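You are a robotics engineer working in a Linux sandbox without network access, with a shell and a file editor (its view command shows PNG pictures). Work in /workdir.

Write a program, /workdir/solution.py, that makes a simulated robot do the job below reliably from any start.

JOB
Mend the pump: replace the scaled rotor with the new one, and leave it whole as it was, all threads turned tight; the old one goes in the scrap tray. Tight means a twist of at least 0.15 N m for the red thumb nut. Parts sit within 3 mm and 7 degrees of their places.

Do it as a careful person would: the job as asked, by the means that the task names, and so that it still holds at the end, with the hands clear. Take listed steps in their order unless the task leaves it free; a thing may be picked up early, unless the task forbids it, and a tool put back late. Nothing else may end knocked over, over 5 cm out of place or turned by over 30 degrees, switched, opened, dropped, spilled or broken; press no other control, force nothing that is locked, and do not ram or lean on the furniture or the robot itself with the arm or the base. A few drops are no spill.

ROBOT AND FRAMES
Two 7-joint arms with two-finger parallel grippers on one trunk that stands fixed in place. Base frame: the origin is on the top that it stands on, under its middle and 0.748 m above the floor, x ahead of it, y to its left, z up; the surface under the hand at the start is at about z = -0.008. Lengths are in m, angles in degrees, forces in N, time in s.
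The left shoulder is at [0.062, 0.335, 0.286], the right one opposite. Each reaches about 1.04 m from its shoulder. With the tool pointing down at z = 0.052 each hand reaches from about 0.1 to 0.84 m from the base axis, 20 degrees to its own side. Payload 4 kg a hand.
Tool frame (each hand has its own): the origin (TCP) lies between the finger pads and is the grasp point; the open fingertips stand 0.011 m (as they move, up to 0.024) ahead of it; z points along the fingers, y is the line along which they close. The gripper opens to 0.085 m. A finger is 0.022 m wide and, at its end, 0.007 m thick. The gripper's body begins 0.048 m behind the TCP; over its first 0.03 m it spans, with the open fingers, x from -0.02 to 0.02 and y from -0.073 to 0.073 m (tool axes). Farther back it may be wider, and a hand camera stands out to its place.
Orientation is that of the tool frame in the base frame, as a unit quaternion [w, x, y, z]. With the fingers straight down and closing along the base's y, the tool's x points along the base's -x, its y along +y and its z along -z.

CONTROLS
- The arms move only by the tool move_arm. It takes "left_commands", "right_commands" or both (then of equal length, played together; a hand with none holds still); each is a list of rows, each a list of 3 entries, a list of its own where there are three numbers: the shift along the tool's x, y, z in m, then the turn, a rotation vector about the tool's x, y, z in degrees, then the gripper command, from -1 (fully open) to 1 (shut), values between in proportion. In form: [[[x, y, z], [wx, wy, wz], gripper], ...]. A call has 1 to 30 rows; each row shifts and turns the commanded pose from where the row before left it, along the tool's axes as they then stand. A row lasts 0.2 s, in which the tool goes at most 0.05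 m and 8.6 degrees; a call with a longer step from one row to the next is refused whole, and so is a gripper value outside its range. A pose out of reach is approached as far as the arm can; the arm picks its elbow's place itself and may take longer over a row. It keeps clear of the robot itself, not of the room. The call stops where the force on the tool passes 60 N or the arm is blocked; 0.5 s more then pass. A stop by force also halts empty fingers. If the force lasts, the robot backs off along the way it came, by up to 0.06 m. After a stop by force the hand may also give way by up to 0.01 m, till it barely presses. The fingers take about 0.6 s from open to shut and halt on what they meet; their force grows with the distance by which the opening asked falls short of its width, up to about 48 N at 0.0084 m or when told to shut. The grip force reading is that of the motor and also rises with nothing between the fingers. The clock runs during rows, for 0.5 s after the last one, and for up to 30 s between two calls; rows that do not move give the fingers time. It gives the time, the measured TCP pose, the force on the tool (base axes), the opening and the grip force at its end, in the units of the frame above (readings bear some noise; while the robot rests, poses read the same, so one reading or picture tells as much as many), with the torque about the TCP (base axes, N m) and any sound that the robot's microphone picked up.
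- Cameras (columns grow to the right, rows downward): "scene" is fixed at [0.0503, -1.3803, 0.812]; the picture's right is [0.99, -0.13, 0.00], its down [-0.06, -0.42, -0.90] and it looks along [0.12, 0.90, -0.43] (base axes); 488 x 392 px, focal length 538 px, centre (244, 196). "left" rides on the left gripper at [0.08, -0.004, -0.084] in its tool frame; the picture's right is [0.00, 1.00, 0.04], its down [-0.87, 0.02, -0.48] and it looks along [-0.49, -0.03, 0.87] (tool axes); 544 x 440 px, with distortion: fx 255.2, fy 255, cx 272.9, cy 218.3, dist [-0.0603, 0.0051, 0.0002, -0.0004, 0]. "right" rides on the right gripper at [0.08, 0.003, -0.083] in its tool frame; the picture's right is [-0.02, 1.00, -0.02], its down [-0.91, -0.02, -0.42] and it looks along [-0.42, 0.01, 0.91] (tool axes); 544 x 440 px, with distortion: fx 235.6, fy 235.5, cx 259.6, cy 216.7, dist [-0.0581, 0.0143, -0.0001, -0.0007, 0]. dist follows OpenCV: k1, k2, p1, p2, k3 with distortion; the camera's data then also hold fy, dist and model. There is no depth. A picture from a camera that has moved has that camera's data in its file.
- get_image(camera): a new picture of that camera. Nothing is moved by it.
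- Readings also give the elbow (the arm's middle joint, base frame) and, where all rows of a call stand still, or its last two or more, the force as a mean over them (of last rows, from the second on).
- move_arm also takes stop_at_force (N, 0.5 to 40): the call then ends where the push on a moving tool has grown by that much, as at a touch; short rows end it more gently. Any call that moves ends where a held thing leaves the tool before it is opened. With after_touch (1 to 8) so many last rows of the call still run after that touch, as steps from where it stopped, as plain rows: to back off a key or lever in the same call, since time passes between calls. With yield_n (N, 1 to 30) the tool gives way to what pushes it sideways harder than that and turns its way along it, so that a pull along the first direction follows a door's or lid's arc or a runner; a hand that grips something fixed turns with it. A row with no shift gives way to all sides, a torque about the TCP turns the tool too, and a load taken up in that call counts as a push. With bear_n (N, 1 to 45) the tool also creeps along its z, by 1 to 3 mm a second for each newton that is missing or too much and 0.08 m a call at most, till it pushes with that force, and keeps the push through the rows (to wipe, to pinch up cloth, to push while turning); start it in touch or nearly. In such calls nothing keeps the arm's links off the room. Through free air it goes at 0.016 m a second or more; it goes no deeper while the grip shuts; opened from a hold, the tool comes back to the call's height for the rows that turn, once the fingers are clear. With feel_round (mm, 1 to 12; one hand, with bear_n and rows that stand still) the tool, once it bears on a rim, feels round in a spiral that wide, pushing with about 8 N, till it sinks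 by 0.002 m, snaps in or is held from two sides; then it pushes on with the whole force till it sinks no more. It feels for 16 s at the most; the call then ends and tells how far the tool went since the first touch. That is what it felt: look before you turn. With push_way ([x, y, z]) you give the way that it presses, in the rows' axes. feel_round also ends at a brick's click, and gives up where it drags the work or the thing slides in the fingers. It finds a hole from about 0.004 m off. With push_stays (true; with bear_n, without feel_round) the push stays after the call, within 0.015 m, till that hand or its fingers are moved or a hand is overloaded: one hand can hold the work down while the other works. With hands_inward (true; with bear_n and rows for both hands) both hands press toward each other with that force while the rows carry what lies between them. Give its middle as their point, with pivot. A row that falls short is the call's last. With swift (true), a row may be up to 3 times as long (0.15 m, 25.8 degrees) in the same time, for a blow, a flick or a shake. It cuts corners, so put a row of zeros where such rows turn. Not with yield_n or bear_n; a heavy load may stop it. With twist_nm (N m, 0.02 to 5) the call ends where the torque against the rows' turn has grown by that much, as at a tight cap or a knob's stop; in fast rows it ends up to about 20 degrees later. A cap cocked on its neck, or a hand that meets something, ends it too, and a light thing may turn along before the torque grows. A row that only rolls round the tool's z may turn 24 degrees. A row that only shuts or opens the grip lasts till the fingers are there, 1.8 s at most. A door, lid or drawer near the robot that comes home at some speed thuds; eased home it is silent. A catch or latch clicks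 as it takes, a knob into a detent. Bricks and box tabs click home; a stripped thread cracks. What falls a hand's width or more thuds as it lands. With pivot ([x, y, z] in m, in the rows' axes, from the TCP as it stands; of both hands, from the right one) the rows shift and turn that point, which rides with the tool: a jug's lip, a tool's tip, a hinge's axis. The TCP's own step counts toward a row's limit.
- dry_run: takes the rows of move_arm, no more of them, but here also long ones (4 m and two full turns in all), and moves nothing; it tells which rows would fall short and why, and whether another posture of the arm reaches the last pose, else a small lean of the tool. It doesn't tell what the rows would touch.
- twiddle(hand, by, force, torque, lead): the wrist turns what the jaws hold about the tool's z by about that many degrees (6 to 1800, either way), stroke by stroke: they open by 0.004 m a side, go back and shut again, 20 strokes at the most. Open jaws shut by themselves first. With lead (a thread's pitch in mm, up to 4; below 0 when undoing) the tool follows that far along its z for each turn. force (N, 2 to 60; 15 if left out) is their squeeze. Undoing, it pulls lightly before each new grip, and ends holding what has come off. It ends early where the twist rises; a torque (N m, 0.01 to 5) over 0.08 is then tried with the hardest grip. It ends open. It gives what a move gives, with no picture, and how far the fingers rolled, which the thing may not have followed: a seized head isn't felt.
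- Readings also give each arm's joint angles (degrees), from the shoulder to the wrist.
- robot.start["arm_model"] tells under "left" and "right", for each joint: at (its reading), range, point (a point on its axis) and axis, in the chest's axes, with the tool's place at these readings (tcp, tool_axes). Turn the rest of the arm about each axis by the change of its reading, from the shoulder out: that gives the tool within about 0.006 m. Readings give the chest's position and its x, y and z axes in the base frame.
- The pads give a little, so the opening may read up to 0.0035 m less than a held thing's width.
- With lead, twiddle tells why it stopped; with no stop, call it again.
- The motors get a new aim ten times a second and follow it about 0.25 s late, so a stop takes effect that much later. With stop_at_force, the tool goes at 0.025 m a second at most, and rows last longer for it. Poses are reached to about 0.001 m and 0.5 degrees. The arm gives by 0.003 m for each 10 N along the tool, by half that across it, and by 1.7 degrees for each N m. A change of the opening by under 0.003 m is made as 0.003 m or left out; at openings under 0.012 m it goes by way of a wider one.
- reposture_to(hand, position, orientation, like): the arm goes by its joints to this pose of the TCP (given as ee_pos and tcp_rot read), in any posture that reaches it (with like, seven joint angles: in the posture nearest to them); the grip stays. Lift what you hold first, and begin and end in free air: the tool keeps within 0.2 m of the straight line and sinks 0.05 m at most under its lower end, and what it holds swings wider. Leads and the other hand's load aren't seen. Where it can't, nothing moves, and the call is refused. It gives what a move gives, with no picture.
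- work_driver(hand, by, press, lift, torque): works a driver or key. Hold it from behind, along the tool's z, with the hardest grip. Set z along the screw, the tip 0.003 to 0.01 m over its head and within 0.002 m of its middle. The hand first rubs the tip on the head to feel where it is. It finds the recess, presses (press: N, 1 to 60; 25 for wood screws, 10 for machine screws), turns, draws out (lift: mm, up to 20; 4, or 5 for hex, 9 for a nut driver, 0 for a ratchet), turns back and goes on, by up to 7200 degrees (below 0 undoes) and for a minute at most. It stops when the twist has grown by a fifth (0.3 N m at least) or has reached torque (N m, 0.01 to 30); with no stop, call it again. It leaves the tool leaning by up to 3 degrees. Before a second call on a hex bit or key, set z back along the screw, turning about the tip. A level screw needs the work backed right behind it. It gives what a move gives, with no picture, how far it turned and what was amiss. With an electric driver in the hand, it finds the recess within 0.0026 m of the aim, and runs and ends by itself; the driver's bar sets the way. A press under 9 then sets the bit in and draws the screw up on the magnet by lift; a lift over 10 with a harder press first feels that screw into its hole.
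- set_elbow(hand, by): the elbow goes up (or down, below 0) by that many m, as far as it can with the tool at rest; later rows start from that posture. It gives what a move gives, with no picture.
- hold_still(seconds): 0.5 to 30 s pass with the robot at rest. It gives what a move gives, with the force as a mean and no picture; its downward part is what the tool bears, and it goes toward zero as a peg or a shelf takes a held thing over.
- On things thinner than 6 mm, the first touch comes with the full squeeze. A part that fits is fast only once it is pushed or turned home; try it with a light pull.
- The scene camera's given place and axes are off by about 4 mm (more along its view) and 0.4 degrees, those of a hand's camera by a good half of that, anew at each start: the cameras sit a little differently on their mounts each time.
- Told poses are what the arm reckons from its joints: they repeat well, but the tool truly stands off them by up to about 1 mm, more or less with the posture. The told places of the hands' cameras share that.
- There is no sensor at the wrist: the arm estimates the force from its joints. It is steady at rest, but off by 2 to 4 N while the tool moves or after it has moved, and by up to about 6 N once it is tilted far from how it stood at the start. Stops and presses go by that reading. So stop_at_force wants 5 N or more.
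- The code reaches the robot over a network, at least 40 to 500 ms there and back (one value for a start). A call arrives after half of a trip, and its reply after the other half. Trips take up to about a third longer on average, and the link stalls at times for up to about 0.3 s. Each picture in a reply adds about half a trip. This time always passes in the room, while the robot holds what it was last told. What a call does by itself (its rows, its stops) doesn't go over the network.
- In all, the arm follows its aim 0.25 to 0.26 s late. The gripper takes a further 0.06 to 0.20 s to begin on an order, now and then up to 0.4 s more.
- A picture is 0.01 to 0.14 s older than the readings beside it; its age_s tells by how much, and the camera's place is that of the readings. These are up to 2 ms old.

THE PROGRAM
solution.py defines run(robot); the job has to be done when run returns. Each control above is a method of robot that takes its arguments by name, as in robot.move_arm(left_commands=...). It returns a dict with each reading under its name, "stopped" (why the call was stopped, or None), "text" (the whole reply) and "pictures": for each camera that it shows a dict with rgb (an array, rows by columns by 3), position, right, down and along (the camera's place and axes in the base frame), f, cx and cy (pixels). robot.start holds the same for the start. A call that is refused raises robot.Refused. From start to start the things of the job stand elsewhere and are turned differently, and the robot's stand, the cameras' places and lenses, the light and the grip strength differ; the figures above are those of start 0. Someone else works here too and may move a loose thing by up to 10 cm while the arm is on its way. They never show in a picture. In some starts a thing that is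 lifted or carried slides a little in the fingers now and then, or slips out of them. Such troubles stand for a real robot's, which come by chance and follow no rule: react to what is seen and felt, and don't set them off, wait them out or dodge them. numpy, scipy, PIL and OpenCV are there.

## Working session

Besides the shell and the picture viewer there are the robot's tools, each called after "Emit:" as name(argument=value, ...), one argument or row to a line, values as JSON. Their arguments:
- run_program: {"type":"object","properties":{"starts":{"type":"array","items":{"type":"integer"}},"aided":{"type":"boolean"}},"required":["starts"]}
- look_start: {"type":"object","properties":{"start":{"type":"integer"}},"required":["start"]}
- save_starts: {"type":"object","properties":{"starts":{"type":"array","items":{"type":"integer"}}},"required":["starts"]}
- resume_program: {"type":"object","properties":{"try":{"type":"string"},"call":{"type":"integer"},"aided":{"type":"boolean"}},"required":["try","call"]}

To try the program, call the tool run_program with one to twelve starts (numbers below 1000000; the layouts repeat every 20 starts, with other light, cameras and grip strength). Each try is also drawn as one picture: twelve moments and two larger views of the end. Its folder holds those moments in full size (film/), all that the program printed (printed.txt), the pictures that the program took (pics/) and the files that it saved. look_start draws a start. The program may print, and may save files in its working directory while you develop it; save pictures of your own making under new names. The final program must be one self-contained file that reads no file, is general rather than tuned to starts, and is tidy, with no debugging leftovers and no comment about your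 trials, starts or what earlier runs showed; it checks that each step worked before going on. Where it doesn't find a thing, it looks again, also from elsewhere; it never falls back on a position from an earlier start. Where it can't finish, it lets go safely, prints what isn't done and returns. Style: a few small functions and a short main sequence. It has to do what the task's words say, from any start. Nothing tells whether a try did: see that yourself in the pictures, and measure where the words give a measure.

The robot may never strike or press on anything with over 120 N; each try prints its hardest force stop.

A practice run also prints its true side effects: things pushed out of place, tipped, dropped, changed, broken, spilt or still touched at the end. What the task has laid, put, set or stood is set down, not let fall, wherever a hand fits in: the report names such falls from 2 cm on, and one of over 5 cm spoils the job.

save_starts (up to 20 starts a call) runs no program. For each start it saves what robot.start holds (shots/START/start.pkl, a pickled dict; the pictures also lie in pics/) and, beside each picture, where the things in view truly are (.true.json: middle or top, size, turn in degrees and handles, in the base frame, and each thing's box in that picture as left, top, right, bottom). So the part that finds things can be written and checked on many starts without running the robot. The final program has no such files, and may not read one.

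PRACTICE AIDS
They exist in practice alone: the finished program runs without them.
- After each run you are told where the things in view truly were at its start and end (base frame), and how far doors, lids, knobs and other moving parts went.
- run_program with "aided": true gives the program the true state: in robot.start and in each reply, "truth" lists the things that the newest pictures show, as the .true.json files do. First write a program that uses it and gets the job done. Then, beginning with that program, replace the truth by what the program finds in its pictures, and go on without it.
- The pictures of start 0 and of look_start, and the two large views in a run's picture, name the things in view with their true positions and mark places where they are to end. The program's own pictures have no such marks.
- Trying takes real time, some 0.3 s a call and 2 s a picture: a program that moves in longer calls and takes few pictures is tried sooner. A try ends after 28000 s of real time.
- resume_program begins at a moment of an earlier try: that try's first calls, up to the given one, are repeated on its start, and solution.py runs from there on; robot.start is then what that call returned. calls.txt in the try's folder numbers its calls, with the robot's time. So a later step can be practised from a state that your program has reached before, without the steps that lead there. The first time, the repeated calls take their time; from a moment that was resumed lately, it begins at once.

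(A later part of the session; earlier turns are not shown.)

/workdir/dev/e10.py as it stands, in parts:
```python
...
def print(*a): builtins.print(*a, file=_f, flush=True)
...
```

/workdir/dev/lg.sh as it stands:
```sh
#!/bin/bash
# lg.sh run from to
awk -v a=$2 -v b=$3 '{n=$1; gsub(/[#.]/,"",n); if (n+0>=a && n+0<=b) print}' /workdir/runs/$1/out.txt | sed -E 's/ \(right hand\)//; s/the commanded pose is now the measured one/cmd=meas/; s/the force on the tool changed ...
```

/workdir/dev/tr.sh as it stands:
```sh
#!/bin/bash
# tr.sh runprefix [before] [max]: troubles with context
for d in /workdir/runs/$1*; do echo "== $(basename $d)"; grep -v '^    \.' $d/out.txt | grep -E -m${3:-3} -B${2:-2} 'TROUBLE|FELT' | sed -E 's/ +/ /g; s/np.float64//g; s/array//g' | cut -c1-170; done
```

View /workdir/pics/a.png

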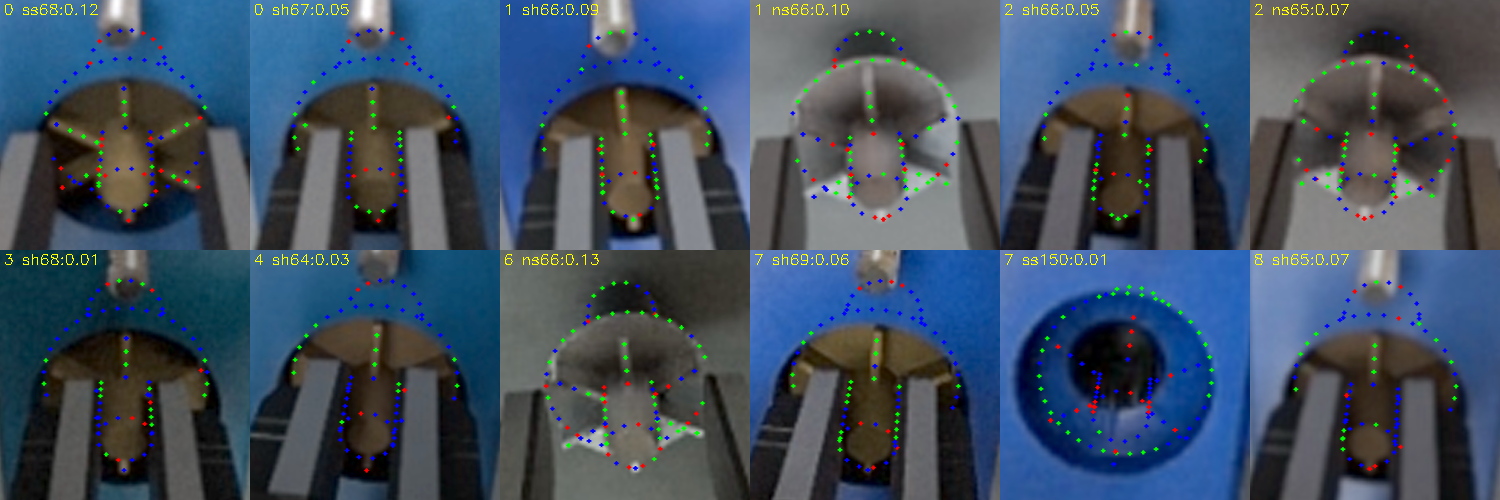

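Emit:
run_program(
  starts=[0,1,2,3,4,5,6,7,8,9],
  aided=true,
)

```text
start 0: the program ran to its end; ended at 1130 s after 550 calls; force stops 0; side effects: none; picture: runs/019_start0/film.png
truly, at the start (base frame, m): new rotor middle [0.306, 0.306, 0.018], turned -29.0 degrees; pump strainer middle [0.224, 0.139, 0.064], turned -93.0 degrees; scrap tray top [0.301, -0.157, -0.004], turned -106.0 degrees; pump leaflet middle [0.56, 0.195, 0.117], turned -73.0 degrees; rotor stand middle [0.233, 0.368, 0.003], turned -37.0 degrees; scrap tray middle [0.301, -0.157, 0.004], turned -106.0 degrees
truly, at the end (base frame, m): pump strainer middle [0.224, 0.139, 0.064], turned -93.0 degrees; scaled rotor middle [0.299, -0.158, 0.022], turned -136.0 degrees; scrap tray top [0.301, -0.157, -0.004], turned -106.0 degrees; rotor stand middle [0.233, 0.368, 0.003], turned -37.0 degrees; pump leaflet middle [0.56, 0.195, 0.117], turned -73.0 degrees; scrap tray middle [0.301, -0.157, 0.004], turned -106.0 degrees

start 1: the program ran to its end; ended at 1292 s after 682 calls; force stops 0; side effects: none; picture: runs/019_start1/film.png
truly, at the start (base frame, m): new rotor middle [0.418, -0.077, 0.021], turned -25.0 degrees; pump cover middle [0.5, 0.039, 0.064], turned 5.0 degrees; pump strainer middle [0.5, 0.039, 0.065], turned 5.0 degrees; scrap tray top [0.756, -0.063, 0.0], turned 43.0 degrees; pump leaflet middle [0.539, 0.401, 0.126], turned -8.0 degrees; rotor stand middle [0.265, 0.002, 0.007], turned -141.0 degrees; scrap tray middle [0.756, -0.063, 0.008], turned 43.0 degrees
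truly, at the end (base frame, m): new rotor middle [0.5, 0.039, 0.038], turned -55.0 degrees; pump cover middle [0.5, 0.038, 0.064], turned 4.0 degrees; pump strainer middle [0.5, 0.039, 0.065], turned 5.0 degrees; scaled rotor middle [0.759, -0.062, 0.025], turned -19.0 degrees; scrap tray top [0.756, -0.063, 0.0], turned 43.0 degrees; rotor stand middle [0.265, 0.002, 0.007], turned -141.0 degrees; scrap tray middle [0.756, -0.063, 0.008], turned 43.0 degrees; pump leaflet middle [0.539, 0.401, 0.126], turned -8.0 degrees
Stopped, as the load slipped out of the fingers. Not done: strainer on

start 2: the program ran to its end; ended at 1440 s after 701 calls; force stops 0; side effects: none; picture: runs/019_start2/film.png
truly, at the start (base frame, m): new rotor middle [0.277, 0.37, 0.019], turned 5.0 degrees; pump strainer middle [0.329, 0.065, 0.063], turned -93.0 degrees; scrap tray top [0.326, -0.281, -0.002], turned -96.0 degrees; pump leaflet middle [0.571, -0.055, 0.119], turned -104.0 degrees; scrap tray middle [0.326, -0.281, 0.006], turned -96.0 degrees; rotor stand middle [0.286, 0.289, 0.005], turned -160.0 degrees; black stand middle [0.481, -0.412, 0.005], turned -152.0 degrees
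truly, at the end (base frame, m): new rotor middle [0.329, 0.065, 0.036], turned 87.0 degrees; pump strainer middle [0.329, 0.065, 0.063], turned -93.0 degrees; scaled rotor middle [0.328, -0.28, 0.023], turned -140.0 degrees; scrap tray top [0.326, -0.281, -0.002], turned -96.0 degrees; pump leaflet middle [0.571, -0.055, 0.119], turned -104.0 degrees; rotor stand middle [0.286, 0.289, 0.005], turned -160.0 degrees; scrap tray middle [0.326, -0.281, 0.006], turned -96.0 degrees
Stopped, as the load slipped out of the fingers. Not done: strainer on

start 3: the program ran to its end; ended at 1141 s after 533 calls; force stops 0; side effects: none; picture: runs/019_start3/film.png
truly, at the start (base frame, m): new rotor middle [0.243, 0.091, 0.019], turned -77.0 degrees; pump cover middle [0.552, -0.001, 0.063], turned 7.0 degrees; filter ring middle [0.552, -0.001, 0.067], turned 7.0 degrees; pump strainer middle [0.552, -0.001, 0.064], turned 7.0 degrees; scrap tray top [0.711, -0.015, -0.003], turned 24.0 degrees; pump leaflet middle [0.625, 0.261, 0.13], turned 17.0 degrees; rotor stand middle [0.347, -0.082, 0.004], turned -39.0 degrees
truly, at the end (base frame, m): new rotor middle [0.552, -0.001, 0.036], turned -112.0 degrees; pump cover middle [0.553, -0.001, 0.063], turned 6.0 degrees; filter ring middle [0.553, -0.001, 0.067], turned 14.0 degrees; pump strainer middle [0.552, -0.001, 0.064], turned 7.0 degrees; scaled rotor middle [0.706, -0.01, 0.023], turned 24.0 degrees; scrap tray top [0.711, -0.015, -0.003], turned 24.0 degrees; scrap tray middle [0.711, -0.015, 0.005], turned 24.0 degrees; pump leaflet middle [0.625, 0.261, 0.13], turned 17.0 degrees; rotor stand middle [0.347, -0.082, 0.004], turned -39.0 degrees

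start 4: the program ran to its end; ended at 1089 s after 505 calls; force stops 0; side effects: none; picture: runs/019_start4/film.png
truly, at the start (base frame, m): new rotor middle [0.149, 0.258, 0.018], turned 117.0 degrees; pump strainer middle [0.305, 0.108, 0.06], turned -86.0 degrees; scrap tray top [0.294, -0.214, -0.002], turned -129.0 degrees; pump leaflet middle [0.634, -0.027, 0.12], turned -70.0 degrees; scrap tray middle [0.294, -0.214, 0.006], turned -129.0 degrees; rotor stand middle [0.197, 0.311, 0.004], turned -139.0 degrees
truly, at the end (base frame, m): pump strainer middle [0.305, 0.108, 0.06], turned -86.0 degrees; scaled rotor middle [0.295, -0.215, 0.022], turned -129.0 degrees; scrap tray top [0.294, -0.214, -0.002], turned -129.0 degrees; rotor stand middle [0.197, 0.311, 0.004], turned -139.0 degrees; pump leaflet middle [0.634, -0.027, 0.12], turned -70.0 degrees; scrap tray middle [0.294, -0.214, 0.006], turned -129.0 degrees

start 5: the program ran to its end; ended at 995 s after 516 calls; force stops 0; side effects: none; picture: runs/019_start5/film.png
truly, at the start (base frame, m): new rotor middle [0.174, 0.18, 0.026], turned 92.0 degrees; pump strainer middle [0.25, 0.065, 0.074], turned -90.0 degrees; scrap tray top [0.118, -0.16, 0.002], turned -97.0 degrees; pump leaflet middle [0.483, -0.007, 0.14], turned -87.0 degrees; scrap tray middle [0.118, -0.16, 0.011], turned -97.0 degrees; black stand middle [0.428, -0.372, 0.01], turned -162.0 degrees
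truly, at the end (base frame, m): pump strainer middle [0.25, 0.065, 0.074], turned -90.0 degrees; scaled rotor middle [0.126, -0.164, 0.03], turned 157.0 degrees; scrap tray top [0.118, -0.16, 0.002], turned -97.0 degrees; pump leaflet middle [0.483, -0.007, 0.14], turned -87.0 degrees; rotor stand middle [0.16, 0.287, 0.01], turned 146.0 degrees; scrap tray middle [0.118, -0.16, 0.011], turned -97.0 degrees

start 6: the program ran to its end; ended at 987 s after 507 calls; force stops 0; side effects: none; picture: runs/019_start6/film.png
truly, at the start (base frame, m): new rotor middle [0.186, 0.145, 0.018], turned -2.0 degrees; pump strainer middle [0.268, 0.146, 0.062], turned -92.0 degrees; scrap tray top [0.192, -0.118, -0.003], turned -86.0 degrees; pump leaflet middle [0.498, 0.196, 0.121], turned -80.0 degrees; scrap tray middle [0.192, -0.118, 0.005], turned -86.0 degrees; rotor stand middle [0.256, 0.371, 0.003], turned 160.0 degrees; black stand middle [0.411, -0.275, 0.003], turned 118.0 degrees
truly, at the end (base frame, m): new rotor middle [0.268, 0.146, 0.034], turned 29.0 degrees; pump strainer middle [0.268, 0.146, 0.062], turned -92.0 degrees; scaled rotor middle [0.192, -0.117, 0.022], turned -102.0 degrees; scrap tray top [0.192, -0.118, -0.003], turned -86.0 degrees; pump leaflet middle [0.498, 0.196, 0.121], turned -80.0 degrees; rotor stand middle [0.256, 0.371, 0.003], turned 160.0 degrees; scrap tray middle [0.192, -0.118, 0.005], turned -86.0 degrees

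start 7: the program ran to its end; ended at 1014 s after 543 calls; force stops 0; side effects: none; picture: runs/019_start7/film.png
truly, at the start (base frame, m): new rotor middle [0.2, 0.254, 0.025], turned -171.0 degrees; pump strainer middle [0.304, 0.086, 0.073], turned -95.0 degrees; scrap tray top [0.21, -0.265, 0.002], turned -119.0 degrees; pump leaflet middle [0.554, 0.085, 0.13], turned -80.0 degrees; rotor stand middle [0.31, 0.259, 0.009], turned -172.0 degrees; scrap tray middle [0.21, -0.265, 0.01], turned -119.0 degrees
truly, at the end (base frame, m): pump strainer middle [0.304, 0.086, 0.073], turned -95.0 degrees; scaled rotor middle [0.211, -0.264, 0.029], turned -59.0 degrees; scrap tray top [0.21, -0.265, 0.002], turned -119.0 degrees; rotor stand middle [0.31, 0.259, 0.009], turned -172.0 degrees; pump leaflet middle [0.554, 0.085, 0.13], turned -80.0 degrees; scrap tray middle [0.21, -0.265, 0.01], turned -119.0 degrees

start 8: the program ran to its end; ended at 667 s after 321 calls; force stops 0; side effects: none; picture: runs/019_start8/film.png
truly, at the start (base frame, m): new rotor middle [0.18, 0.152, 0.015], turned -9.0 degrees; pump strainer middle [0.276, 0.112, 0.058], turned -85.0 degrees; scrap tray top [0.207, -0.235, -0.006], turned -116.0 degrees; pump leaflet middle [0.671, 0.104, 0.118], turned -80.0 degrees; rotor stand middle [0.198, 0.329, 0.0], turned 164.0 degrees; black stand middle [0.529, -0.239, 0.0], turned 145.0 degrees; scrap tray middle [0.207, -0.235, 0.002], turned -116.0 degrees
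truly, at the end (base frame, m): new rotor middle [0.18, 0.152, 0.015], turned -9.0 degrees; pump cover middle [0.336, -0.083, 0.001], turned -130.0 degrees; filter ring middle [0.081, 0.158, -0.001], turned -33.0 degrees; red thumb nut middle [0.156, 0.082, -0.003], turned -20.0 degrees; red thumb nut middle [0.292, -0.022, -0.003], turned -63.0 degrees; pump strainer middle [0.202, -0.023, 0.01], turned -85.0 degrees; scrap tray top [0.207, -0.235, -0.006], turned -116.0 degrees; scrap tray middle [0.207, -0.235, 0.002], turned -116.0 degrees; black stand middle [0.529, -0.239, 0.0], turned 145.0 degrees
Stopped, as the arm cannot reach with the scaled rotor. Not done: scaled rotor into the scrap tray; new rotor into the pump; cover on; thumb nut on and tight; thumb nut on and tight; filter ring on; strainer on

start 9: the program ran to its end; ended at 609 s after 336 calls; force stops 0; side effects: none; picture: runs/019_start9/film.png
truly, at the start (base frame, m): new rotor middle [0.329, 0.073, 0.022], turned 34.0 degrees; pump strainer middle [0.243, 0.189, 0.069], turned -85.0 degrees; scrap tray top [0.302, -0.119, -0.001], turned -114.0 degrees; pump leaflet middle [0.593, 0.079, 0.12], turned -64.0 degrees; scrap tray middle [0.302, -0.119, 0.007], turned -114.0 degrees; black stand middle [0.524, -0.144, 0.007], turned 177.0 degrees; rotor stand middle [0.16, 0.43, 0.007], turned -159.0 degrees
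truly, at the end (base frame, m): new rotor middle [0.244, 0.189, 0.04], turned 96.0 degrees; pump cover middle [0.244, 0.19, 0.068], turned -85.0 degrees; filter ring middle [0.123, 0.128, 0.005], turned -130.0 degrees; red thumb nut middle [0.395, -0.002, 0.003], turned 69.0 degrees; red thumb nut middle [-0.012, 0.173, 0.003], turned 117.0 degrees; pump strainer middle [0.198, -0.006, 0.017], turned -129.0 degrees; scaled rotor middle [0.298, -0.118, 0.026], turned -113.0 degrees; scrap tray top [0.302, -0.12, -0.001], turned -114.0 degrees; rotor stand middle [0.16, 0.43, 0.007], turned -159.0 degrees; scrap tray middle [0.302, -0.12, 0.007], turned -114.0 degrees
Stopped, as a pose was out of reach. Not done: thumb nut on and tight; thumb nut on and tight; filter ring on; strainer on
The hand could not be freed.
```

```bash
cd /workdir; cp -r src dev/src_019; dev/tr.sh 019 2 4; grep -h END runs/019*/out.txt
```

```text
== 019_start0
#474 hold filter ring 0.44 [-0.2 -0.4 -0. ] 0.0 ERR [-0.5 -0.9 0.1] yaw 2 tilt 0
#478 hold filter ring 0.52 [-0.3 -0.4 0.6] 0.1 ERR [-0.7 -0.7 -0.4] yaw 2 tilt 0
#480 TROUBLE the load slipped out of the fingers 
--
#485 hold filter ring 0.59 [ 0.1 -0. -0.3] 1.7 ERR [-0.4 -0.1 -0.3] yaw -3 tilt 2
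#487 put filter ring True [-0.5 -0.3 7.1] 
#487 TROUBLE the filter ring did not come to rest in its place 
--
#529 hold strainer 0.71 [-0.2 0.2 0.1] 0.1 ERR [-1.2 -0.2 0.2] yaw -0 tilt 0
#531 put strainer True [-0.2 0.6 7.2] 
#533 FELT strainer True [ 0.3 -0.2 1.1] 
== 019_start1
#28 sees strainer 0.73 [-0.1 -0.4 0. ] ERR [-0.1 -0.2 0.1] yaw 0 tilt 0
#31 hold strainer 0.7 [ 0.2 -0. -0. ] 0.0 ERR [ 0.1 -0.2 0.1] yaw 0 tilt 0
#35 TROUBLE the load slipped out of the fingers 
--
#548 hold strainer 0.73 [-0.2 0.6 0. ] 0.1 ERR [0.1 0.4 0. ] yaw -0 tilt 0
#550 put strainer True [ 0.5 0.3 13.6] 
#552 FELT strainer True [ 0.1 -0.3 1.8] 
#555 sees strainer 0.65 [-0.1 0.4 0. ] ERR [-0. 0.3 -0.9] yaw -0 tilt 0
#563 pressed True 26.6 [ 0.1 0.6 -0.4] 
#564 TROUBLE the load slipped out of the fingers 
#568 sees strainer 0.66 [ 0.2 -0. 0. ] ERR [0.1 0.2 0.1] yaw -0 tilt 0
#582 pressed True 51.3 [ 0.1 0.5 -0.6] 
#583 TROUBLE the load slipped out of the fingers 
== 019_start2
#413 put thumb nut True [-0.4 0.6 -0.6] 
#416 sees thumb nut 0.72 [-0.1 -0. -0.2] ERR [-0.1 0.9 0. ] yaw 4 tilt 0
#474 TROUBLE the load slipped out of the fingers 
--
#513 hold filter ring 0.33 [-0.1 -0.8 0. ] 0.0 ERR [-1.1 0.6 0. ] yaw 6 tilt 0
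#518 hold filter ring 0.31 [-0.4 -0.2 0.5] 0.5 ERR [-1.4 0.2 -0.4] yaw 6 tilt 0
#520 TROUBLE the load slipped out of the fingers 
--
#539 sees filter ring 0.79 [-0.6 -0.4 0. ] ERR [-1. 0.6 0. ] yaw 5 tilt 0
#541 sees filter ring 0.81 [-0.2 0.2 0. ] ERR [-1.2 0.8 0. ] yaw 6 tilt 0
#543 TROUBLE the load slipped out of the fingers 
--
#562 hold filter ring 0.36 [-0.4 0. 0.8] 0.3 ERR [ 0. 0.8 -1.2] yaw 3 tilt 0
#564 put filter ring True [ 0.5 0.4 13.5] 
#566 FELT filter ring True [-0.5 -0.6 -4.3] 
== 019_start3
#286 sees thumb nut 0.61 [-0.1 0.1 0. ] ERR [0.2 1. 0.4] yaw 7 tilt 0
#289 hold thumb nut 0.3 [ 0. -0.1 -0. ] 0.0 ERR [0.2 0. 0.4] yaw 7 tilt 0
#292 TROUBLE the load slipped out of the fingers 
--
#390 put thumb nut True [ 0.1 -0. -1.5] 
#393 sees thumb nut 0.69 [ 0.3 -0. -1. ] ERR [-0. 0.2 1. ] yaw 6 tilt 0
#438 TROUBLE the load slipped out of the fingers 
--
#467 sees filter ring 0.79 [-0.1 -0. 0. ] ERR [-0.4 0.2 0.2] yaw 0 tilt 0
#469 sees filter ring -0.02 [-0.2 0.1 0. ] ERR [12.5 90.3 0.2] yaw 0 tilt 0
#469 TROUBLE the filter ring is not where it was 
--
#511 hold strainer 0.63 [ 0. -0.2 -0. ] 0.0 ERR [-0.2 0.6 -0.2] yaw -0 tilt 0
#513 put strainer True [0.3 0.3 7.8] 
#515 FELT strainer True [ 0.3 -0.6 1.7] 
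== 019_start4
#231 sees new rotor 0.27 [ 0. -0.2 0. ] ERR [-0.4 -0.9 0.8] yaw 0 tilt 0
#234 hold new rotor 0.18 [ 0.2 0.3 -0.1] 0.0 ERR [-0.6 -1.2 0.8] yaw 1 tilt 0
#237 TROUBLE a pose was out of reach 
--
#291 sees thumb nut 0.54 [ 0.1 -0.1 0. ] ERR [-0.5 0.6 0.1] yaw -5 tilt 0
#294 hold thumb nut 0.18 [-0. 0. 0.] 0.0 ERR [-0.5 0.6 0.1] yaw -6 tilt 0
#296 TROUBLE the load slipped out of the fingers 
--
#484 hold strainer 0.7 [ 0. -0.2 -0. ] 0.2 ERR [-0.4 0.6 0.3] yaw 1 tilt 0
#486 put strainer True [0.8 0.7 7.3] 
#488 FELT strainer True [-0.2 -0.2 1.2] 
== 019_start5
#301 hold thumb nut 0.38 [0.2 0.2 0.3] 0.2 ERR [-0.7 -0.3 -0.5] yaw -7 tilt 0
#303 put thumb nut True [ 0.8 -0.6 7. ] 
#305 FELT thumb nut True [-0.6 0.4 -0.2] 
== 019_start6
#388 hold thumb nut 0.34 [-0. 0. -0.2] 0.5 ERR [-0.3 0.4 1.1] yaw -1 tilt 0
#390 put thumb nut True [0.2 0.7 5.7] 
#392 FELT thumb nut True [ 0.1 0.8 -0.4] 
--
#487 hold strainer 0.73 [-0.2 -0.3 -0.6] 0.1 ERR [-0.8 0.1 0.4] yaw -1 tilt 0
#489 put strainer True [-0. -0.3 7.9] 
#491 FELT strainer True [-0.4 0. 1.5] 
== 019_start7
== 019_start8
#249 hold scaled rotor 0.1 [-0.2 0.6 0. ] 0.0 ERR [ 0.6 0.5 -0. ] yaw 0 tilt 1
#254 hold scaled rotor 0.22 [-0.2 0.1 -0.2] 0.2 ERR [1. 0.1 0.5] yaw 1 tilt 1
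#255 TROUBLE the load slipped out of the fingers 
--
#273 sees scaled rotor 0.35 [-0.6 0.4 0. ] ERR [0.5 0.9 1. ] yaw 28 tilt 75
#276 hold scaled rotor 0.25 [ 0.2 -0.3 -0.1] 75.0 ERR [-0.8 1.3 1. ] yaw 30 tilt 75
#279 TROUBLE the load slipped out of the fingers 
--
#295 plan scaled rotor [] 
#295 plan scaled rotor [] 
#295 TROUBLE the arm cannot reach with the scaled rotor 
--
#300 plan scaled rotor [] 
#300 plan scaled rotor [] 
#300 TROUBLE the arm cannot reach with the scaled rotor 
== 019_start9
#240 sees new rotor 0.5 [-0. 0.2 0. ] ERR [0.3 0.8 0.7] yaw -0 tilt 0
#242 sees new rotor -0.0 [-0.3 0.2 0. ] ERR [-21.9 110.9 10.7] yaw 8 tilt 75
#242 TROUBLE the new rotor is not where it was 
--
#307 sees cover 0.72 [-0.4 0.1 0. ] ERR [ 0.1 0.3 -0.1] yaw 0 tilt 0
#307 plan thumb nut [(1.9, 0, 23, 0)] 
#308 TROUBLE a pose was out of reach 
#311 TROUBLE a pose was out of reach 
#313 TROUBLE a pose was out of reach 
#550 END clock 1129.6 cpu 32 pics 90 
#682 END clock 1291.8 cpu 36 pics 96 
#701 END clock 1439.2 cpu 81 pics 106 
#533 END clock 1140.6 cpu 32 pics 100 
#505 END clock 1088.1 cpu 32 pics 93 
#516 END clock 994.6 cpu 32 pics 82 
#507 END clock 986.6 cpu 34 pics 77 
#543 END clock 1013.9 cpu 38 pics 87 
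#321 END clock 666.5 cpu 55 pics 67 
#336 END clock 608.9 cpu 50 pics 65 
```

```bash
cd /workdir && grep -h "left the tool" runs/019*/out.txt | head -1 | cut -c1-500; for d in runs/019*; do echo == $d; grep -B1 "left the tool" $d/out.txt | grep -v '^--' | sed -E 's/ +/ /g; s/q \[.*\] !!.*/LEFT/; s/q \[.*\]//' | cut -c1-150 | head -8; done
```

```text
    .480 1007.8 11 stop_at_force=6 [0.2227 0.1418 0.0905] lag [0. 0. 0.] f [-4.8  0.6  2.8] tz 0.06 gap 0.0403 q [ 59  41 -19  93  17  49  32] !! stopped in row 6 (right hand): the held thing left the tool; the commanded pose is now the measured one
== runs/019_start0
 .479 1006.1 5 stop_at_force=6 [0.2211 0.1409 0.1067] lag [ 0.1 -0. 0.1] f [-3.6 -0.1 -0.3] tz -0.03 gap 0.0403 
 .480 1007.8 11 stop_at_force=6 [0.2227 0.1418 0.0905] lag [0. 0. 0.] f [-4.8 0.6 2.8] tz 0.06 gap 0.0403 LEFT
== runs/019_start1
 .34 80.8 7 [ 0.5599 -0.0959 0.1342] lag [-1. -0.7 -0.3] f [-0.3 -0.1 -1.2] tz 0.19 gap 0.0568 
 .35 83.4 7 [ 0.5609 -0.0945 0.0571] lag [0. 0. 0.] f [1.5 1.1 1.5] tz 0.14 gap 0.0467 LEFT
#563 pressed True 26.6 [ 0.1 0.6 -0.4] 
 .564 1125.8 8 [0.5005 0.0395 0.133 ] lag [0. 0. 0.] f [ 0.1 -0.3 -1. ] tz 0.08 gap 0.0204 LEFT
#582 pressed True 51.3 [ 0.1 0.5 -0.6] 
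 .583 1152.3 8 [0.4998 0.039 0.1335] lag [0. 0. 0.] f [ 0.5 0. -1.5] tz 0.16 gap 0.0201 LEFT
#601 pressed True 50.5 [ 0.2 0.7 -0.6] 
 .602 1178.8 8 [0.5006 0.0395 0.1333] lag [0. 0. 0.] f [ 0.3 0.4 -1.3] tz 0.16 gap 0.0201 LEFT
== runs/019_start2
 .473 1073.3 1 [0.3256 0.1022 0.0885] lag [2.1 5.8 5.9] f [4.7 8.2 6.5] tz 0.02 gap 0.03 LEFT
 .474 1075.9 21 [0.3256 0.1025 0.0922] lag [0. 0. 0.] f [ 0.7 -0.8 -0.7] tz 0.02 gap 0.0284 LEFT
 .519 1154.7 5 stop_at_force=6 [0.3292 0.0652 0.1051] lag [ 0.3 -0.1 0.1] f [ 0.2 -0.2 0.4] tz 0.25 gap 0.0368 LEFT
 .520 1156.8 11 stop_at_force=6 [0.3293 0.0665 0.0929] lag [0. 0. 0.] f [ 1.3 -0.4 1.5] tz 0.05 gap 0.0368 LEFT
 .542 1192.4 9 stop_at_force=8 [0.2393 0.1409 0.0197] lag [0.3 0.1 0.3] f [1.3 0. 0.5] tz 0.01 gap 0.0592 LEFT
 .543 1194.2 1 [0.2393 0.1405 0.0189] lag [0. 0. 0.] f [ 1.4 -0.6 0.7] tz -0.04 gap 0.0388 LEFT
#594 pressed True 31.8 [ 0.1 0.5 -0.5] 
 .595 1283.1 8 [0.3287 0.0655 0.1329] lag [0. 0. 0.] f [ 0.8 0.2 -1. ] tz 0.01 gap 0.02 LEFT
== runs/019_start3
 .291 597.9 7 [0.3422 0.0146 0.1186] lag [ 0.2 -0.3 -0. ] f [-1.8 -0.3 -1.5] tz 0.04 gap 0.0205 
 .292 600.4 11 [ 0.4818 -0.0308 0.1222] lag [0. 0. 0.] f [-2.2 -2.9 0.7] tz -0.01 gap 0.0096 LEFT
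 .437 963.4 1 [0.5786 0.0178 0.0859] lag [-11.8 13.3 1.6] f [-14.1 14. 5.5] tz -0.06 gap 0.0147 
 .438 965.4 20 twist_nm=0.3 [0.5863 0.0253 0.0858] lag [0. 0. 0.] f [0. 2.1 2. ] tz 0.07 gap 0.0125 LEFT
== runs/019_start4
 .295 612.3 5 [0.1105 0.1394 0.0328] lag [ 0.1 0.6 -0.8] f [1.7 1.5 0.1] tz -0.02 gap 0.0204 
 .296 614.1 7 [0.1105 0.1397 0.1207] lag [0. 0. 0.] f [ 3.1 0.9 -0.5] tz 0.02 gap 0.0104 LEFT
== runs/019_start5
== runs/019_start6
== runs/019_start7
== runs/019_start8
#254 hold scaled rotor 0.22 [-0.2 0.1 -0.2] 0.2 ERR [1. 0.1 0.5] yaw 1 tilt 1
 .255 529.2 6 stop_at_force=6 [0.215 0.2322 0.0629] lag [0. 0. 0.] f [ 0. 0.9 -1.3] tz -0.05 gap 0.0 LEFT
 .278 570.5 7 [0.2475 0.2358 0.1244] lag [-0.5 0.2 0.4] f [-0.4 0.1 -2.2] tz -0.14 gap 0.0496 
 .279 571.9 25 [0.2429 0.1653 0.1249] lag [0. 0. 0.] f [ 0.4 1.3 -0.7] tz -0.28 gap 0.04 LEFT
== runs/019_start9
```

```bash
cd /workdir && dev/lg.sh 019_start3 393 450 150 | sed -E 's/q \[.*\] !!/!!/' | cut -c1-140
```

```text
#393 sees thumb nut 0.69 [ 0.3 -0. -1. ] ERR [-0. 0.2 1. ] yaw 6 tilt 0
 .394 831.3 5 [0.5893 0.004 0.0902] lag [-1.1 -0.4 -0.5] f [-0.7 -2.8 1.5] tz 0.09 gap 0.0336 q [ 33 54 3 62 -2 64 -24]
 .395 832.5 1 [0.5894 0.004 0.0905] lag [-1. -0.4 -0.2] f [-0.7 -2.8 1.5] tz 0.09 gap 0.0288 q [ 33 54 3 62 -2 64 -24]
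 .396 836.0 13 [0.5896 0.0041 0.0903] lag [-0.8 -0.3 -0.4] f [-2.8 -1.3 1.9] tz 0.04 gap 0.0288 q [ 20 57 -28 61 25 67 94]
 .397 837.5 1 [0.5901 0.004 0.0908] lag [-0.3 -0.4 0.1] f [-2.6 -2.1 2.4] tz 0.08 gap 0.0208 q [ 20 57 -28 60 25 67 94]
 .398 842.4 20 twist_nm=0.3 [0.5896 0.0048 0.09 ] lag [-0.8 0.3 0.1] f [-3.1 -1.5 1.9] tz 0.04 gap 0.0208 q [ 42 55 22 62 -20 66 -100]
 .399 844.4 6 [0.5897 0.0048 0.09 ] lag [-0.7 0.3 0.1] f [-2.6 0.1 2.2] tz 0.08 gap 0.0208 q [ 42 55 24 62 -21 67 -107]
 .400 845.7 1 [0.5905 0.0046 0.09 ] lag [0.1 0.1 0.1] f [-1. -0.1 2.7] tz 0.03 gap 0.0288 q [ 42 55 24 62 -21 67 -107]
 .401 850.5 20 [0.5902 0.0039 0.0899] lag [-0.2 -0.6 0. ] f [-3.3 -0.5 0.2] tz -0.13 gap 0.0288 q [ 21 57 -26 60 23 67 84]
 .402 852.0 1 [0.5899 0.0041 0.09 ] lag [-0.5 -0.4 0.1] f [-4. -1.7 0.9] tz -0.12 gap 0.0218 q [ 21 57 -26 60 23 67 84]
 .403 859.7 20 twist_nm=0.3 [0.5897 0.0044 0.0894] lag [-0.7 -0.1 0.3] f [-0.3 0. 2.3] tz -0.1 gap 0.0211 q [ 42 55 24 62 -22 67 -110]
 .404 861.8 6 [0.5896 0.0043 0.0893] lag [-0.8 -0.2 0.2] f [-2.3 -1.6 2.6] tz -0.1 gap 0.0208 q [ 43 55 26 62 -23 67 -117]
 .405 863.2 1 [0.5905 0.0041 0.0898] lag [ 0.1 -0.4 0.7] f [ 0. -2.5 3.2] tz -0.12 gap 0.0288 q [ 43 55 26 62 -23 67 -117]
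 .406 868.3 21 [0.5897 0.0036 0.0891] lag [-0.7 -0.9 0. ] f [-1.8 -1.1 1.5] tz -0.03 gap 0.0288 q [ 21 57 -26 61 24 67 83]
 .407 869.5 1 [0.5899 0.0044 0.0894] lag [-0.5 -0.1 0.3] f [-3.5 -1.2 2.9] tz -0.05 gap 0.0205 q [ 21 57 -26 60 24 67 83]
 .408 874.8 20 twist_nm=0.3 [0.5897 0.0042 0.0888] lag [-0.7 -0.3 0.5] f [-0.6 -1. 2. ] tz 0.09 gap 0.0205 q [ 42 55 24 62 -21 67 -111]
 .409 876.9 6 [0.5897 0.0043 0.0887] lag [-0.7 -0.2 0.4] f [-1.1 -1. 1.5] tz 0.05 gap 0.0205 q [ 43 56 25 62 -23 67 -118]
 .410 878.2 1 [0.5907 0.0041 0.0892] lag [ 0.3 -0.4 0.9] f [ 0.9 -2.6 1.3] tz 0.05 gap 0.0285 q [ 43 56 25 62 -23 67 -118]
 .411 883.4 21 [0.5904 0.0044 0.0878] lag [ 0. -0.1 -0.5] f [-2.4 -1. 0.9] tz -0.05 gap 0.0285 q [ 22 57 -25 60 23 67 84]
 .412 884.9 1 [0.59 0.0041 0.0883] lag [-0.4 -0.4 0. ] f [-2.9 -0.6 1.6] tz -0.07 gap 0.0208 q [ 22 57 -25 60 23 68 84]
 .413 891.3 20 twist_nm=0.3 [0.5895 0.0044 0.0875] lag [-0.9 -0.1 0. ] f [-0.8 0.3 2.4] tz 0.01 gap 0.0208 q [ 43 56 24 62 -22 67 -111]
 .414 893.4 6 [0.5896 0.0044 0.0875] lag [-0.8 -0.1 0. ] f [-2. -1.2 0.8] tz 0.01 gap 0.0208 q [ 44 56 26 62 -23 67 -118]
 .415 894.6 1 [0.591 0.0039 0.0879] lag [ 0.6 -0.6 0.4] f [ 0.6 -0.8 0.9] tz 0.04 gap 0.0285 q [ 43 56 26 62 -23 67 -118]
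 .416 899.9 21 [0.5893 0.0042 0.0868] lag [-1.1 -0.3 -0.7] f [-0.8 -1.8 1.7] tz -0.09 gap 0.0288 q [ 21 57 -26 61 24 67 83]
 .417 901.1 1 [0.5901 0.0037 0.0884] lag [-0.3 -0.8 0.9] f [-1.8 -2.1 3. ] tz -0.13 gap 0.0208 q [ 21 57 -26 60 24 67 83]
 .418 907.2 20 twist_nm=0.3 [0.5899 0.0051 0.0875] lag [-0.5 0.6 0.8] f [-0.9 2.2 4.3] tz -0.08 gap 0.0208 q [ 42 56 24 61 -22 67 -111]
 .419 909.3 6 [0.5899 0.005 0.0874] lag [-0.5 0.5 0.7] f [0.5 1.1 3.5] tz 0.06 gap 0.0208 q [ 43 56 26 62 -23 67 -118]
 .420 910.7 1 [0.591 0.0024 0.0862] lag [ 0.6 -2.1 -0.5] f [ 0.9 -0.5 1.8] tz 0.02 gap 0.0285 q [ 43 56 26 62 -23 67 -118]
 .421 915.9 21 [0.5899 0.0048 0.0863] lag [-0.5 0.3 -0.4] f [-0.4 -0.5 1.3] tz -0.04 gap 0.0288 q [ 21 57 -26 60 24 67 83]
 .422 917.1 1 [0.5896 0.0044 0.0869] lag [-0.8 -0.1 0.2] f [-0.7 -0.4 1.5] tz -0.04 gap 0.0211 q [ 21 57 -26 61 24 67 83]
 .423 922.9 20 twist_nm=0.3 [0.5897 0.0045 0.0863] lag [-0.7 0. 0.4] f [0.8 0.6 3.4] tz -0.02 gap 0.0208 q [ 43 56 24 62 -21 67 -111]
 .424 924.9 6 [0.5897 0.0045 0.0863] lag [-0.7 0. 0.4] f [-0.9 -1.3 3.7] tz -0.04 gap 0.0208 q [ 43 56 26 62 -23 67 -118]
 .425 926.2 1 [0.5911 0.0048 0.0868] lag [0.7 0.3 0.9] f [2. 0.3 3.2] tz -0.07 gap 0.0285 q [ 43 56 26 62 -23 66 -118]
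 .426 931.5 21 [0.5904 0.004 0.0862] lag [ 0. -0.5 0.3] f [-0.7 0.7 1.4] tz 0.07 gap 0.0288 q [ 21 57 -25 61 23 66 84]
 .427 932.7 1 [0.5901 0.0041 0.0862] lag [-0.3 -0.4 0.3] f [-1.6 -0.6 2. ] tz 0.08 gap 0.0218 q [ 21 57 -25 61 23 66 84]
 .428 937.5 20 twist_nm=0.3 [0.5898 0.004 0.0856] lag [-0.6 -0.5 0.5] f [-3.6 -3.2 5.5] tz -0.04 gap 0.0208 q [ 43 56 25 62 -22 67 -110]
 .429 939.6 6 [0.5896 0.0039 0.0856] lag [-0.8 -0.6 0.5] f [-3.3 -3.6 5.6] tz 0.04 gap 0.0208 q [ 44 56 27 62 -24 67 -118]
 .430 941.8 1 [0.5912 0.004 0.0857] lag [ 0.8 -0.5 0.6] f [ 3.1 -0.3 2.6] tz 0.04 gap 0.0285 q [ 44 56 27 62 -24 66 -118]
 .431 946.9 21 [0.59 0.0036 0.0847] lag [-0.4 -0.9 -0.4] f [ 0. -0.7 1.9] tz -0.01 gap 0.0288 q [ 21 57 -26 61 23 66 84]
 .432 948.4 1 [0.5899 0.004 0.085 ] lag [-0.5 -0.5 -0.1] f [-0.5 -1.1 2.5] tz -0.01 gap 0.0218 q [ 21 57 -26 61 23 66 83]
 .433 953.3 20 twist_nm=0.3 [0.5897 0.004 0.0844] lag [-0.7 -0.5 0.1] f [-1.1 0.3 2.1] tz 0.11 gap 0.0208 q [ 43 56 24 62 -22 66 -110]
 .434 955.4 6 [0.5897 0.004 0.0844] lag [-0.7 -0.5 0.1] f [ 0.6 -0.3 2.5] tz -0.04 gap 0.0208 q [ 43 56 26 62 -23 67 -118]
 .435 956.9 1 [0.5914 0.0041 0.0848] lag [ 1. -0.4 0.5] f [ 2.5 -0.9 2.6] tz -0.05 gap 0.0285 q [ 43 56 26 62 -23 67 -118]
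 .436 961.9 21 [0.5838 0.0213 0.0857] lag [-6.6 16.8 1.4] f [-2.8 21.7 -0.4] tz -0.54 gap 0.0275 q [ 22 57 -26 60 23 66 82]
 .437 963.4 1 [0.5786 0.0178 0.0859] lag [-11.8 13.3 1.6] f [-14.1 14. 5.5] tz -0.06 gap 0.0147 q [ 22 57 -27 61 23 67 84]
 .438 965.4 20 twist_nm=0.3 [0.5863 0.0253 0.0858] lag [0. 0. 0.] f [0. 2.1 2. ] tz 0.07 gap 0.0125 !! stopped in row 5: th
#438 TROUBLE the load slipped out of the fingers 
 .439 967.2 5 [0.5859 0.025 0.1433] lag [-0.4 -0.3 0.2] f [-2.6 2.1 1.2] tz -0.03 gap 0.0125 q [ 26 52 -18 57 13 71 45]
 .440 968.7 1 [0.5859 0.025 0.1431] lag [-0.4 -0.3 0. ] f [-2.6 2. 1.2] tz -0.02 gap 0.0851 q [ 26 52 -18 57 13 71 45]
 .441 971.6 10 [0.5902 0.0046 0.1639] lag [-0.2 0.2 0.9] f [-1. -0.7 1.2] tz -0.01 gap 0.0851 q [30 50 -5 55 4 75 -2]
#442 sees thumb nut 0.43 [ 0.4 0.8 -2.8] ERR [0.3 1. 3.2] yaw -4 tilt 0
 .443 974.3 6 [0.5901 0.0047 0.1221] lag [-0.3 -0.4 -0.1] f [-0.6 1.2 -0.4] tz -0.04 gap 0.0336 q [ 32 52 0 58 0 69 -25]
 .444 975.9 4 [0.5902 0.0046 0.0879] lag [-0.5 -0.9 -0.1] f [-1.5 -1.4 2.1] tz -0.12 gap 0.0336 q [ 32 54 0 61 0 65 -25]
 .445 977.2 1 [0.5902 0.0046 0.0879] lag [-0.5 -0.9 -0.1] f [-1.5 -1.4 2.1] tz -0.12 gap 0.0288 q [ 32 54 0 61 0 65 -25]
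 .446 980.6 13 [0.59 0.0053 0.088 ] lag [-0.7 -0.2 0. ] f [-1.6 -0.3 0.9] tz -0.03 gap 0.0288 q [ 20 58 -30 60 27 68 94]
 .447 982.1 1 [0.5898 0.0043 0.0879] lag [-0.9 -1.2 -0.1] f [-3.2 -2.6 1. ] tz -0.05 gap 0.0221 q [ 20 58 -30 60 27 69 94]
 .448 983.4 20 twist_nm=0.3 [0.59 0.0042 0.0878] lag [0. 0. 0.] f [-3.5 -0.5 0.1] tz 0.0 gap 0.0211 !! stopped in row 3: th
 .449 985.5 6 [0.5901 0.0039 0.0878] lag [ 0.1 -0.3 0. ] f [-2.6 0.1 1.7] tz -0.04 gap 0.0208 q [ 22 57 -26 60 23 68 78]
 .450 986.8 1 [0.5901 0.004 0.0878] lag [ 0.1 -0.2 0. ] f [-2.8 0.2 1.4] tz 0.02 gap 0.0288 q [ 22 57 -26 60 23 68 78]
```

```bash
cd /workdir && dev/lg.sh 019_start2 462 476 150 | sed -E 's/q \[.*\] !!/!!/' | cut -c1-140; grep -h " pump \[" runs/019*/out.txt | cut -c1-60; python - <<'EOF'
import re,glob,numpy as np
for f in sorted(glob.glob('/workdir/runs/01[359]*/out.txt')):
    out=[]
    for l in open(f):
        m=re.match(r'\s+\.(\d+) \S+ (\d+) (.*?)\[.*?\] lag \[(.*?)\] f \[(.*?)\] tz (\S+) gap (\S+)',l)
        if m:
            lag=np.array(m[4].split(),float); fo=np.array(m[5].split(),float)
            if np.hypot(*lag[:2])>2.5 or np.hypot(*fo[:2])>9: out.append('%s(%s)l%.0f f%.0f g%.0f'%(m[1],m[2],np.hypot(*lag[:2]),np.hypot(*fo[:2]),float(m[7])*1e3))
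    print(f.split('/')[-2],*out[:8],sep=' | ')
EOF
```

```text
 .462 1039.4 6 [0.3228 0.0973 0.084 ] lag [-0.6 0.8 -0.2] f [1.7 1.6 0.6] tz 0.2 gap 0.02 !! stops so far: 1
 .463 1040.5 1 [0.3207 0.1006 0.0837] lag [-2.7 4.1 -0.5] f [ 0.6 7.7 -3.1] tz 0.14 gap 0.0272 !! stops so far: 1
 .464 1044.3 15 [0.3209 0.0977 0.0859] lag [-2.5 1.2 1.7] f [-1.9 2.6 2.4] tz -0.07 gap 0.028 !! stops so far: 1
 .465 1045.6 1 [0.3204 0.1003 0.0859] lag [-3. 3.8 1.7] f [-2.1 5.2 1.5] tz 0.18 gap 0.0204 !! stops so far: 1
 .466 1050.5 20 twist_nm=0.3 [0.3346 0.0979 0.086 ] lag [11.2 1.4 2.6] f [18.7 4.2 0.4] tz -0.07 gap 0.0196 !! stops so far:
 .467 1052.4 6 [0.3341 0.0976 0.0859] lag [10.7 1.1 2.5] f [16.8 3.9 -0.7] tz -0.1 gap 0.0196 !! stops so far: 1
 .468 1054.0 1 [0.3341 0.0979 0.0858] lag [10.7 1.4 2.4] f [ 0.5 0.2 -1. ] tz 0.09 gap 0.028 !! stops so far: 1
 .469 1058.8 20 [0.3201 0.0983 0.0868] lag [-3.3 1.8 3.4] f [-2.1 1.6 5.8] tz 0.02 gap 0.0292 !! stops so far: 1
 .470 1064.5 1 [0.3218 0.097 0.0881] lag [-1.6 0.5 4.7] f [-1.1 0.6 9.1] tz 0.11 gap 0.0172 !! stops so far: 1
 .471 1069.8 20 twist_nm=0.3 [0.3291 0.1081 0.09 ] lag [ 5.6 11.7 7.4] f [11.3 16.9 3.1] tz 0.25 gap 0.0144 !! stops so far
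 .472 1071.7 6 [0.33 0.108 0.09 ] lag [ 6.5 11.6 7.4] f [13.1 18.3 3.4] tz 0.32 gap 0.0144 !! stops so far: 1
 .473 1073.3 1 [0.3256 0.1022 0.0885] lag [2.1 5.8 5.9] f [4.7 8.2 6.5] tz 0.02 gap 0.03 !! stops so far: 1
 .474 1075.9 21 [0.3256 0.1025 0.0922] lag [0. 0. 0.] f [ 0.7 -0.8 -0.7] tz 0.02 gap 0.0284 !! stops so far: 1 stopped in 
#474 TROUBLE the load slipped out of the fingers 
 .475 1077.7 5 [0.3252 0.1016 0.1435] lag [-0.4 -0.9 -0.8] f [ 1.1 -1.2 -0.7] tz -0.08 gap 0.028 !! stops so far: 1
 .476 1079.2 1 [0.3252 0.1015 0.1445] lag [-0.4 -1. 0.2] f [ 0. -1.5 -0.8] tz 0.04 gap 0.0852 !! stops so far: 1
#24 pump [0.2229 0.1389 0.0431] 1.0053959723861459 -0.000934
#24 pump [0.4999 0.0391 0.0456] 0.9534544465770599 -0.001024
#24 pump [0.3287 0.0653 0.0427] 0.9497738091786374 -0.000126
#24 pump [ 0.5522 -0.0004  0.0436] 0.9900406734550103 0.0007
#24 pump [0.3048 0.1095 0.0412] 0.919444693436285 0.00188639
#24 pump [0.2498 0.065  0.052 ] 1.054635158621584 0.00223495
#24 pump [0.2673 0.146  0.042 ] 0.961100768759021 -0.0048918
#24 pump [0.304  0.0862 0.0509] 1.0512294045684967 -0.002578
#24 pump [0.276  0.112  0.0389] 0.9484473592737559 0.0009314
#24 pump [0.2434 0.1892 0.0481] 1.028705685346334 -0.0041579
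013_start0
013_start17
015_start0 | 82(20)l3 f2 g22 | 83(2)l3 f1 g22 | 84(1)l3 f2 g22 | 89(2)l3 f1 g22 | 90(1)l3 f0 g22 | 478(4)l4 f8 g29 | 479(1)l3 f7 g22 | 483(2)l6 f11 g29
015_start1 | 64(7)l3 f0 g40 | 65(3)l3 f1 g40 | 74(7)l3 f2 g28 | 86(20)l3 f2 g28 | 122(20)l3 f1 g28 | 133(3)l3 f0 g20
015_start2 | 167(20)l3 f4 g21 | 168(2)l3 f3 g21 | 169(1)l3 f3 g21 | 173(20)l3 f5 g21 | 174(2)l3 f5 g21 | 175(1)l3 f4 g21 | 176(1)l3 f1 g28
015_start3 | 82(20)l3 f3 g21 | 83(2)l3 f5 g21 | 84(1)l3 f3 g20 | 85(1)l3 f2 g28
015_start4 | 212(18)l4 f1 g36 | 213(3)l4 f1 g36 | 226(11)l4 f2 g10 | 227(6)l4 f1 g10 | 229(5)l3 f1 g10 | 235(16)l59 f2 g30 | 236(5)l119 f2 g30 | 238(4)l178 f2 g30
015_start5 | 493(7)l3 f3 g44 | 500(6)l3 f3 g63 | 505(10)l3 f3 g63 | 507(1)l3 f3 g44 | 509(5)l3 f3 g44 | 510(7)l3 f2 g45
015_start6
015_start7
015_start8
015_start9
019_start0 | 136(17)l3 f5 g21 | 545(3)l0 f11 g20
019_start1 | 563(3)l0 f10 g18 | 578(3)l0 f10 g20 | 579(3)l1 f12 g21 | 580(3)l1 f14 g21 | 581(3)l0 f17 g19 | 582(3)l0 f19 g19 | 596(3)l0 f10 g21 | 597(3)l0 f11 g18
019_start2 | 460(1)l3 f10 g20 | 463(1)l5 f8 g27 | 464(15)l3 f3 g28 | 465(1)l5 f6 g20 | 466(20)l11 f19 g20 | 467(6)l11 f17 g20 | 468(1)l11 f1 g28 | 469(20)l4 f3 g29
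019_start3 | 436(21)l18 f22 g28 | 437(1)l18 f20 g15 | 516(1)l3 f2 g75 | 528(3)l0 f12 g21
019_start4 | 237(30)l95 f2 g32 | 238(3)l95 f2 g32 | 240(19)l694 f2 g32 | 241(7)l693 f2 g32 | 243(6)l695 f3 g32 | 409(1)l3 f2 g27 | 414(1)l4 f16 g25 | 416(1)l3 f2 g20
019_start5
019_start6 | 449(21)l5 f5 g28
019_start7 | 497(8)l3 f1 g64 | 498(4)l3 f2 g64 | 502(9)l3 f2 g64 | 503(1)l3 f2 g42 | 505(5)l3 f0 g42 | 506(7)l3 f2 g42
019_start8
019_start9 | 308(15)l145 f0 g41 | 309(3)l145 f0 g41 | 310(1)l145 f0 g85 | 311(9)l288 f1 g85 | 312(1)l288 f1 g85 | 313(8)l458 f1 g85 | 314(1)l458 f1 g85 | 315(8)l583 f1 g85
```

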